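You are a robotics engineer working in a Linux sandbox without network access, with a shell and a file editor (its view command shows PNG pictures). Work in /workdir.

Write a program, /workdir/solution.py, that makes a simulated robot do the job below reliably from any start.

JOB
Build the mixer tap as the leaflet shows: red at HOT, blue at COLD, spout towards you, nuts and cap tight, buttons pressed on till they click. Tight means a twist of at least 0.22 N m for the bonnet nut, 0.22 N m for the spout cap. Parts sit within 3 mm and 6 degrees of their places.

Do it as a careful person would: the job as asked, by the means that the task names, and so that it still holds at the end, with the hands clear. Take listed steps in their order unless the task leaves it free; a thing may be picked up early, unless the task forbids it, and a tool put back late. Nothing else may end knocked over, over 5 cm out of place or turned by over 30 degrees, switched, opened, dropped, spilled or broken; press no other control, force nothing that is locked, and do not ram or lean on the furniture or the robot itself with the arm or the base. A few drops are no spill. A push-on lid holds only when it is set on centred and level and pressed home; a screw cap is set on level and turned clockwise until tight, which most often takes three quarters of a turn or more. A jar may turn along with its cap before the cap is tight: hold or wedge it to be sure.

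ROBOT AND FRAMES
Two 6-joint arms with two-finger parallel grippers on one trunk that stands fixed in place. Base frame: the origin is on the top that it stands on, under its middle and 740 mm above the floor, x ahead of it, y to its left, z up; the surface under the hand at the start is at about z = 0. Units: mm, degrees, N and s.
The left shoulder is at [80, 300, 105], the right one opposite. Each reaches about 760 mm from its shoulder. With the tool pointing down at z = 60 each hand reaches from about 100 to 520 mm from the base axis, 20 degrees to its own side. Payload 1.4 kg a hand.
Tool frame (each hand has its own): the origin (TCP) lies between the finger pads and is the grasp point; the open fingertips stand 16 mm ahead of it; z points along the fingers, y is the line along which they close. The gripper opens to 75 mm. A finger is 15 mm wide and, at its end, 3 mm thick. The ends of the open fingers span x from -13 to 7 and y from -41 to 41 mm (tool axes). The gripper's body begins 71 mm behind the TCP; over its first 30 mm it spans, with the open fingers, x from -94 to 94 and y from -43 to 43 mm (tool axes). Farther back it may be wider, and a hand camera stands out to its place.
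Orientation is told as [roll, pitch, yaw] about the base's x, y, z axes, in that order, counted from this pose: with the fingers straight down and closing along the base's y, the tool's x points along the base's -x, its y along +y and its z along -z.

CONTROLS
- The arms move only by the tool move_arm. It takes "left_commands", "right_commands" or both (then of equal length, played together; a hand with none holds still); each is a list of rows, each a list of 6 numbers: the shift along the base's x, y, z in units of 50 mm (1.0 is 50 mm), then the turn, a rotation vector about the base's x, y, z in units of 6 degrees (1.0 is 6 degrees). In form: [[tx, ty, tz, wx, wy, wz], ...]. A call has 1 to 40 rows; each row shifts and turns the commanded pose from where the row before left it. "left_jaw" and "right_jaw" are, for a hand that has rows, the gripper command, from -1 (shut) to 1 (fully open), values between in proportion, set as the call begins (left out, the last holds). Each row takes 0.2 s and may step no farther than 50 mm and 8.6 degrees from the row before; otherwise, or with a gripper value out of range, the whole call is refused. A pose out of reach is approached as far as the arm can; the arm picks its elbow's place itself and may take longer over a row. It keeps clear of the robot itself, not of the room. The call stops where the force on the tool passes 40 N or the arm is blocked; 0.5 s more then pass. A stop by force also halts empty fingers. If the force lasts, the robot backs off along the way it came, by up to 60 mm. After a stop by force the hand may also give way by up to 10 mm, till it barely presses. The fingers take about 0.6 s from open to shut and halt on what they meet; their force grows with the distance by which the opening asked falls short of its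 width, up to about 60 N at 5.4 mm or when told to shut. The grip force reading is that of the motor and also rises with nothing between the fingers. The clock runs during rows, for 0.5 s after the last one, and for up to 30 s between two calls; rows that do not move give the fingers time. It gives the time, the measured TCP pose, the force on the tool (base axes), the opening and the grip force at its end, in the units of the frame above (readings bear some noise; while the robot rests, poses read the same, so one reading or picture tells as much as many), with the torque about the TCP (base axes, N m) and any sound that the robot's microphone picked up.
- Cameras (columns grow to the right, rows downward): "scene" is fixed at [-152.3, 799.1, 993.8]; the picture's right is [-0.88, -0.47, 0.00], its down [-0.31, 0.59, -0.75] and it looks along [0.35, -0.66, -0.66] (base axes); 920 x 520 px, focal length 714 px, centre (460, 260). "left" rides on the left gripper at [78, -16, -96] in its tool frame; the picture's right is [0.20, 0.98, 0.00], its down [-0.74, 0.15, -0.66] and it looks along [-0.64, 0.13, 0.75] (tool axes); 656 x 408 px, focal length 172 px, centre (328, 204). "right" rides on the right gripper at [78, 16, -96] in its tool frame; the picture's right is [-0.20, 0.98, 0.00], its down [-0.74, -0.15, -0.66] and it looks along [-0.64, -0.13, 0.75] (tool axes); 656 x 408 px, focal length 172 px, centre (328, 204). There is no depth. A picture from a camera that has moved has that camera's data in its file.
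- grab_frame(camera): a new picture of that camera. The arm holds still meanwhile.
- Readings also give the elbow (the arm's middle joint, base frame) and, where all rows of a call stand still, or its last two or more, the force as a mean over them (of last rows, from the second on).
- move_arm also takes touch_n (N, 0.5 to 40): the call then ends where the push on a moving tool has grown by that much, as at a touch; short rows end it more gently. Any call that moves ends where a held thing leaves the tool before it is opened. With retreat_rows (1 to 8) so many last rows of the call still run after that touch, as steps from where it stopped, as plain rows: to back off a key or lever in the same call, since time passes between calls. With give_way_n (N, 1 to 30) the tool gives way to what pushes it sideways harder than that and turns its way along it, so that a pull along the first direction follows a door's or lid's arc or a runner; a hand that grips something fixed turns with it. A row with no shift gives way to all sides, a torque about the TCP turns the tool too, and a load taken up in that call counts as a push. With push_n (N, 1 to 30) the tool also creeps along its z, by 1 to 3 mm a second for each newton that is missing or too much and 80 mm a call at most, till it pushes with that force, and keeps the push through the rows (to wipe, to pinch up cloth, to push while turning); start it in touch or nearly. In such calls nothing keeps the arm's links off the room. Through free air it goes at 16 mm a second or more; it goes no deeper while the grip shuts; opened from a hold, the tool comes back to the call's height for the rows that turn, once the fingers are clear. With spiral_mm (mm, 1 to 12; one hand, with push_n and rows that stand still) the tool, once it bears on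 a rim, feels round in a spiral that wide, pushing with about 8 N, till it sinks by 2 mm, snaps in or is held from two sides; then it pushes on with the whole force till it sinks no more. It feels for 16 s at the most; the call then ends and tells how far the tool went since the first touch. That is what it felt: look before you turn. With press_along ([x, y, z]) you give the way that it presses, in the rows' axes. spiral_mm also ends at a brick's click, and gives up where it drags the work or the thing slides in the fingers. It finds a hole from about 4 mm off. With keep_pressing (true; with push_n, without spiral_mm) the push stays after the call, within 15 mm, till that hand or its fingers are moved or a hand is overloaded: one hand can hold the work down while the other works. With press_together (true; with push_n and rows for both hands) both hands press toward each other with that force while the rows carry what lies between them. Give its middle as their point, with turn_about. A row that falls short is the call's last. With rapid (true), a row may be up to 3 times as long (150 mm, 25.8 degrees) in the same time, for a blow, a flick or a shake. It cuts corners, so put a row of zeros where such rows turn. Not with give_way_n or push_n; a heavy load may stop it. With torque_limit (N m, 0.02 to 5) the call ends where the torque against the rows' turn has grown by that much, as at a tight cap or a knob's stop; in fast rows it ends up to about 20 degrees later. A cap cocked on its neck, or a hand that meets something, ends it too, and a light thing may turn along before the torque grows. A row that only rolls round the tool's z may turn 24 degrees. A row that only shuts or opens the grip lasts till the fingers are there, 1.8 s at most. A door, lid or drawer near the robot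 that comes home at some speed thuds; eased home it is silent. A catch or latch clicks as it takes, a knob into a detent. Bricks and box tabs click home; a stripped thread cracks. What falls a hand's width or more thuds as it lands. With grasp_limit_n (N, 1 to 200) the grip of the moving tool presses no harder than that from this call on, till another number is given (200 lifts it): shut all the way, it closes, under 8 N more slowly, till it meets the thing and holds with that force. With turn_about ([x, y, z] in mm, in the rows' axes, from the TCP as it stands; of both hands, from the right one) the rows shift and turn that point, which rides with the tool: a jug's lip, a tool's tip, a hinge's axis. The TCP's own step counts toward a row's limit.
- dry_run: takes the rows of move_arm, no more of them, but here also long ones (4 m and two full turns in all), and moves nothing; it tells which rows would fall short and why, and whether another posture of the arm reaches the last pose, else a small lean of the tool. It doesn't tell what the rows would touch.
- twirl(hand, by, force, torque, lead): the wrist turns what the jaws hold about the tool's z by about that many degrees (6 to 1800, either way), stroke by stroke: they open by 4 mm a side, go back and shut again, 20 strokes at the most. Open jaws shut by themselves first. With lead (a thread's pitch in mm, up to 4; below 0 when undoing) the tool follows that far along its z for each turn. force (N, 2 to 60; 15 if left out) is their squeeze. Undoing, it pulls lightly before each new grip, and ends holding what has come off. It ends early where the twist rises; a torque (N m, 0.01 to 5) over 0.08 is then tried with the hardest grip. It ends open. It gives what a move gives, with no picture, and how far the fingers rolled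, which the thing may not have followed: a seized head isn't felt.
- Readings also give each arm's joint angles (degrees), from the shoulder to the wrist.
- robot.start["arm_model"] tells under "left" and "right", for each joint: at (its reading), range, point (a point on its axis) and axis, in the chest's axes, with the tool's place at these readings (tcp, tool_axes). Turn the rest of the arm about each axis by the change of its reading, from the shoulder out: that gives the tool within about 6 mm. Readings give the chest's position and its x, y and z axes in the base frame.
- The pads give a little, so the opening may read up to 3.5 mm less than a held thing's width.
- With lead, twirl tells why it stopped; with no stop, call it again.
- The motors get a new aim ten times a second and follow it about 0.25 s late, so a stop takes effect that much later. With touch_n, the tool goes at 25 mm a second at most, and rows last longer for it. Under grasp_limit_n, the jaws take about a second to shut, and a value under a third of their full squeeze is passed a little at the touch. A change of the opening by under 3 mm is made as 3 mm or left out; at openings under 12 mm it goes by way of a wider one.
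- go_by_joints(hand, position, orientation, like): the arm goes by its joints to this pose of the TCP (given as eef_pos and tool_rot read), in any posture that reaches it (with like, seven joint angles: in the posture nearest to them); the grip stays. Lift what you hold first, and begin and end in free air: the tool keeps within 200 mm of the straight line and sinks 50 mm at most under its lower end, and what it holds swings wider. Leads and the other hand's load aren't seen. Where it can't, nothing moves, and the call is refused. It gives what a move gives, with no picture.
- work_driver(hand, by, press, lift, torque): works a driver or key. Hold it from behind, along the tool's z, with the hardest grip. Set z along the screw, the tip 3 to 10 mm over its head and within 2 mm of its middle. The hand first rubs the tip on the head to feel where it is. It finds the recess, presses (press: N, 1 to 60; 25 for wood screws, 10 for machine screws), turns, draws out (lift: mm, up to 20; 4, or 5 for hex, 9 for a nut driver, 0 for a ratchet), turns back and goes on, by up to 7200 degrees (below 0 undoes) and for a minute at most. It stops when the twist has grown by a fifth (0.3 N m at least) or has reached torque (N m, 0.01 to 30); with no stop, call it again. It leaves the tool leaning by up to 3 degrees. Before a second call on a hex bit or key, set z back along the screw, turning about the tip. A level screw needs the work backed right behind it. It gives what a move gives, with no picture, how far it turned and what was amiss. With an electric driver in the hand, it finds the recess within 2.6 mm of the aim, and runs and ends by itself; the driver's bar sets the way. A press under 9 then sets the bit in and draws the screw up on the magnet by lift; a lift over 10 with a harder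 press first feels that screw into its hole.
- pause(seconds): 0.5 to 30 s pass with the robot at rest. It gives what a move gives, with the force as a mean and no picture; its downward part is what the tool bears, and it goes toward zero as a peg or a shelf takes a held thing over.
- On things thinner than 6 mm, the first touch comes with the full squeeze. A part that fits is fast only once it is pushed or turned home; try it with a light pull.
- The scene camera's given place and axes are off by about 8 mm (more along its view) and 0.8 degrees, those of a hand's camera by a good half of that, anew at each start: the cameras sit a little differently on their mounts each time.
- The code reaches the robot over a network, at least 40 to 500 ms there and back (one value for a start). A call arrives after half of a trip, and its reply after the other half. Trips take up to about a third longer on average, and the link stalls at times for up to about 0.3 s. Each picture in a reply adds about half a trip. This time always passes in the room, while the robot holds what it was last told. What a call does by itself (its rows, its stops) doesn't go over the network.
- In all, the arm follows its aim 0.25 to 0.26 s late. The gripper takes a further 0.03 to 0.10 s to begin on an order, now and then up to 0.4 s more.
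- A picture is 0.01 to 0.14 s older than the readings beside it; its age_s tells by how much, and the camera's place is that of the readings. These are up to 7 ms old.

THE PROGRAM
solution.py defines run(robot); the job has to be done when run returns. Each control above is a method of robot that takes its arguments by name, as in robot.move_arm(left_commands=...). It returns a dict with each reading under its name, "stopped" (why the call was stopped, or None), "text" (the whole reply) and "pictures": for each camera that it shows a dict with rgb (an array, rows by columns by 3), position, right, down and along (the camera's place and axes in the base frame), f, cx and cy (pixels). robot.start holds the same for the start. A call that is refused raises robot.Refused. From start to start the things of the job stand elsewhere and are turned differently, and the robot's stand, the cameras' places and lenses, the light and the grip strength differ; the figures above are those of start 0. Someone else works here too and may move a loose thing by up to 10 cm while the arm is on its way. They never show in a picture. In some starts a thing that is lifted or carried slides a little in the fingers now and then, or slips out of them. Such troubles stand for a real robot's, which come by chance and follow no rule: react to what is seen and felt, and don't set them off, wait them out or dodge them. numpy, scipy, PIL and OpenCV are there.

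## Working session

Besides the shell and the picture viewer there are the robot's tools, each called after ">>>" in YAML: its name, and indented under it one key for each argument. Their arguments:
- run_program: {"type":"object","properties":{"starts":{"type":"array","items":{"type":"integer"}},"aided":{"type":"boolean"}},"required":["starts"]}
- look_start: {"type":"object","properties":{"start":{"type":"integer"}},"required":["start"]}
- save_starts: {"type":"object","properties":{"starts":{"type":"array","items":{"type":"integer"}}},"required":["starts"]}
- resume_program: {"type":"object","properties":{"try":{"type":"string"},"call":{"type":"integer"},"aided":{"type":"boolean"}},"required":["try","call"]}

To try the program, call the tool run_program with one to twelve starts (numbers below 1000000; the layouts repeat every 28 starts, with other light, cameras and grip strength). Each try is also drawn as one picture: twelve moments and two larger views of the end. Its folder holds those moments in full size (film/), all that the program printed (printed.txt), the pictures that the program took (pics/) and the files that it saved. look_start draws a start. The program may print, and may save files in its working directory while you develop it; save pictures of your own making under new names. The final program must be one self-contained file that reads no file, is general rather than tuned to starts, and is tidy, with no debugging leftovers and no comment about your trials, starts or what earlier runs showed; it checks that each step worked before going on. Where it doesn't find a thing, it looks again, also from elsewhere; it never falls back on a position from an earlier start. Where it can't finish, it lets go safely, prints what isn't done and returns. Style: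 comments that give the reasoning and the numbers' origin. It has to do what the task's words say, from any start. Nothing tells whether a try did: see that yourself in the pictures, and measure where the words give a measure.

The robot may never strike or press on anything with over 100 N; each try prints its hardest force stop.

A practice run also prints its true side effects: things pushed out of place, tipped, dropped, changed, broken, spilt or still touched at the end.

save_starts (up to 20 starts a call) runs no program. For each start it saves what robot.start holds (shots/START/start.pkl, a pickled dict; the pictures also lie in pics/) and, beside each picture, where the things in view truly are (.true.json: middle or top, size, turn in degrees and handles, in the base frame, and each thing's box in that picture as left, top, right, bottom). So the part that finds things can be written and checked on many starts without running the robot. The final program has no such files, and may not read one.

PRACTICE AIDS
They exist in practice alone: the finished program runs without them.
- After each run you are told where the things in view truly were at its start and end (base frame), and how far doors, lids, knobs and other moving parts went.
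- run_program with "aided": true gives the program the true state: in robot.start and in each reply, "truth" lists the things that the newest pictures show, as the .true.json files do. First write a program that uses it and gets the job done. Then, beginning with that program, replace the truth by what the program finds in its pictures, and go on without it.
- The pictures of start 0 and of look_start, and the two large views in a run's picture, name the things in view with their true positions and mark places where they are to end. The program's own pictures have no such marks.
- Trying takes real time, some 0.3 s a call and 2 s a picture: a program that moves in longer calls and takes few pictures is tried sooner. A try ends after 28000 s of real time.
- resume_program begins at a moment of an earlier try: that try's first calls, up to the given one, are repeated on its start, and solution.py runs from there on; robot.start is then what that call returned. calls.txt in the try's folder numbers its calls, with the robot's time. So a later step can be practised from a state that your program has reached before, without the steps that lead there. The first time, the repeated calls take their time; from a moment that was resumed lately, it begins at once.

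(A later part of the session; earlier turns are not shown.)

View /workdir/v/ends.png

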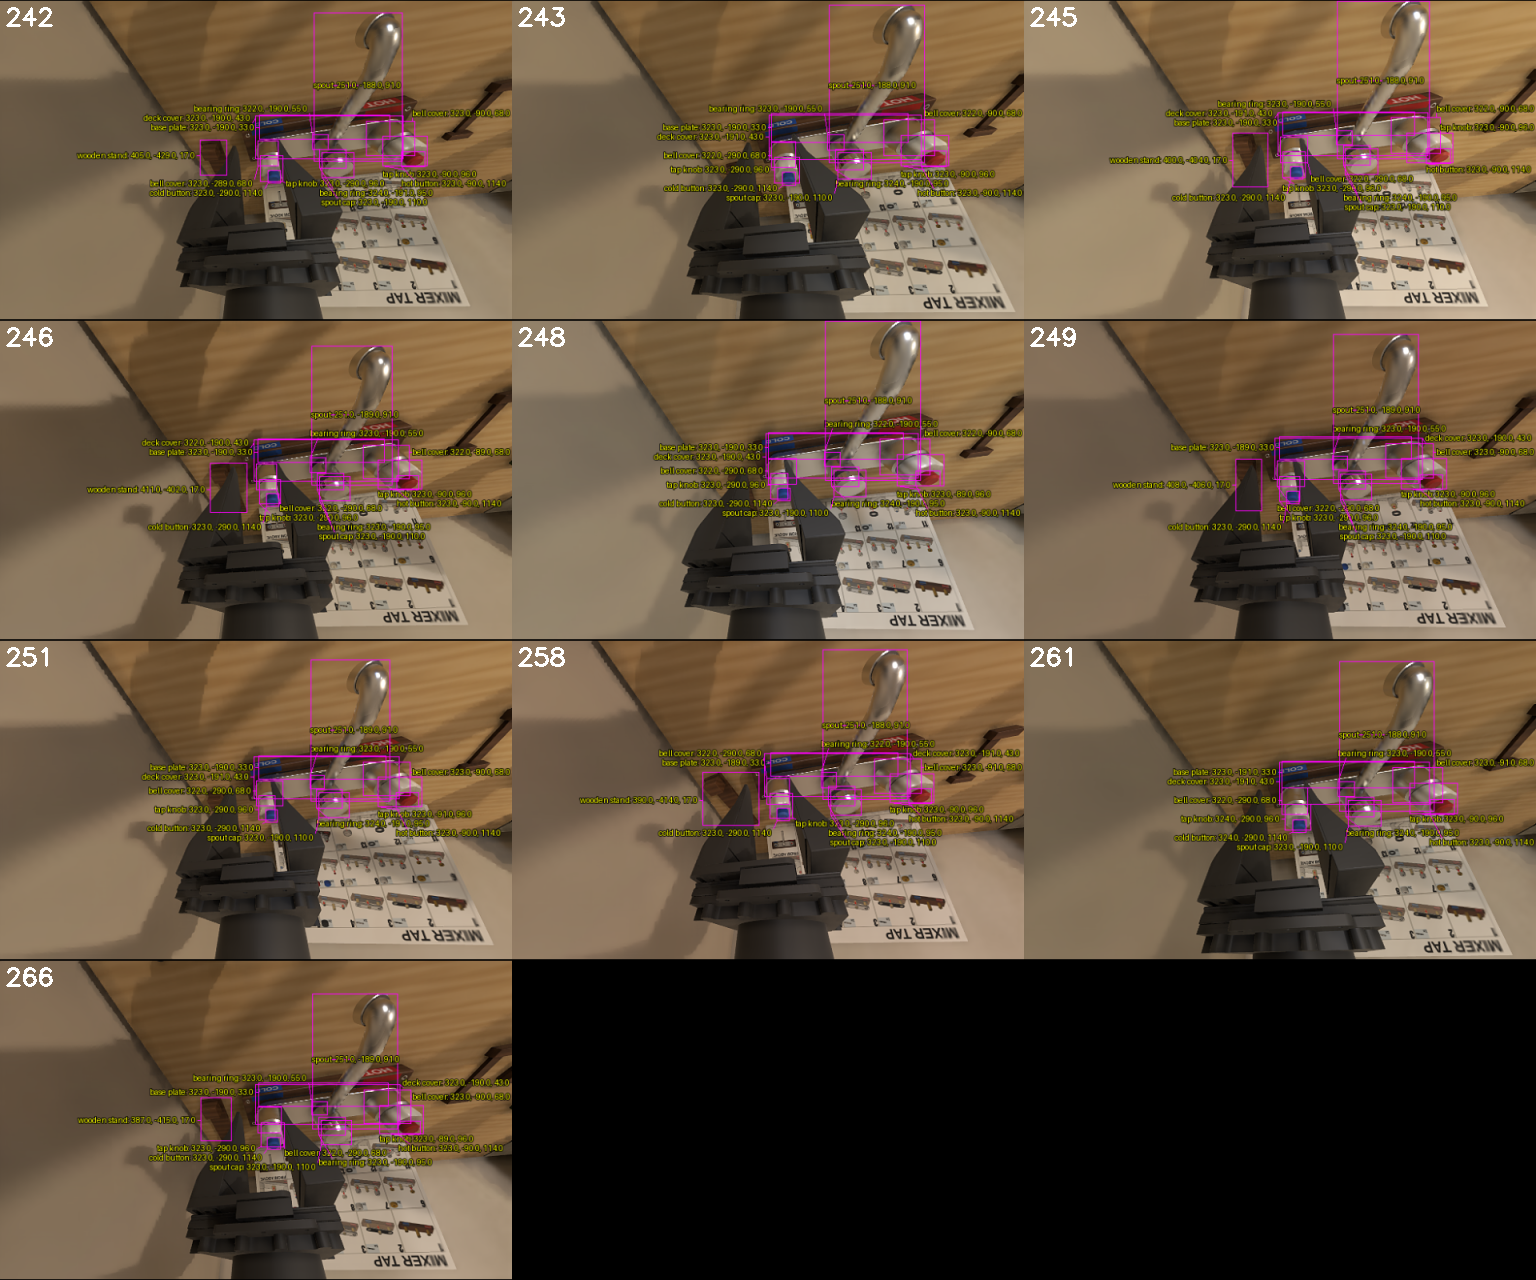

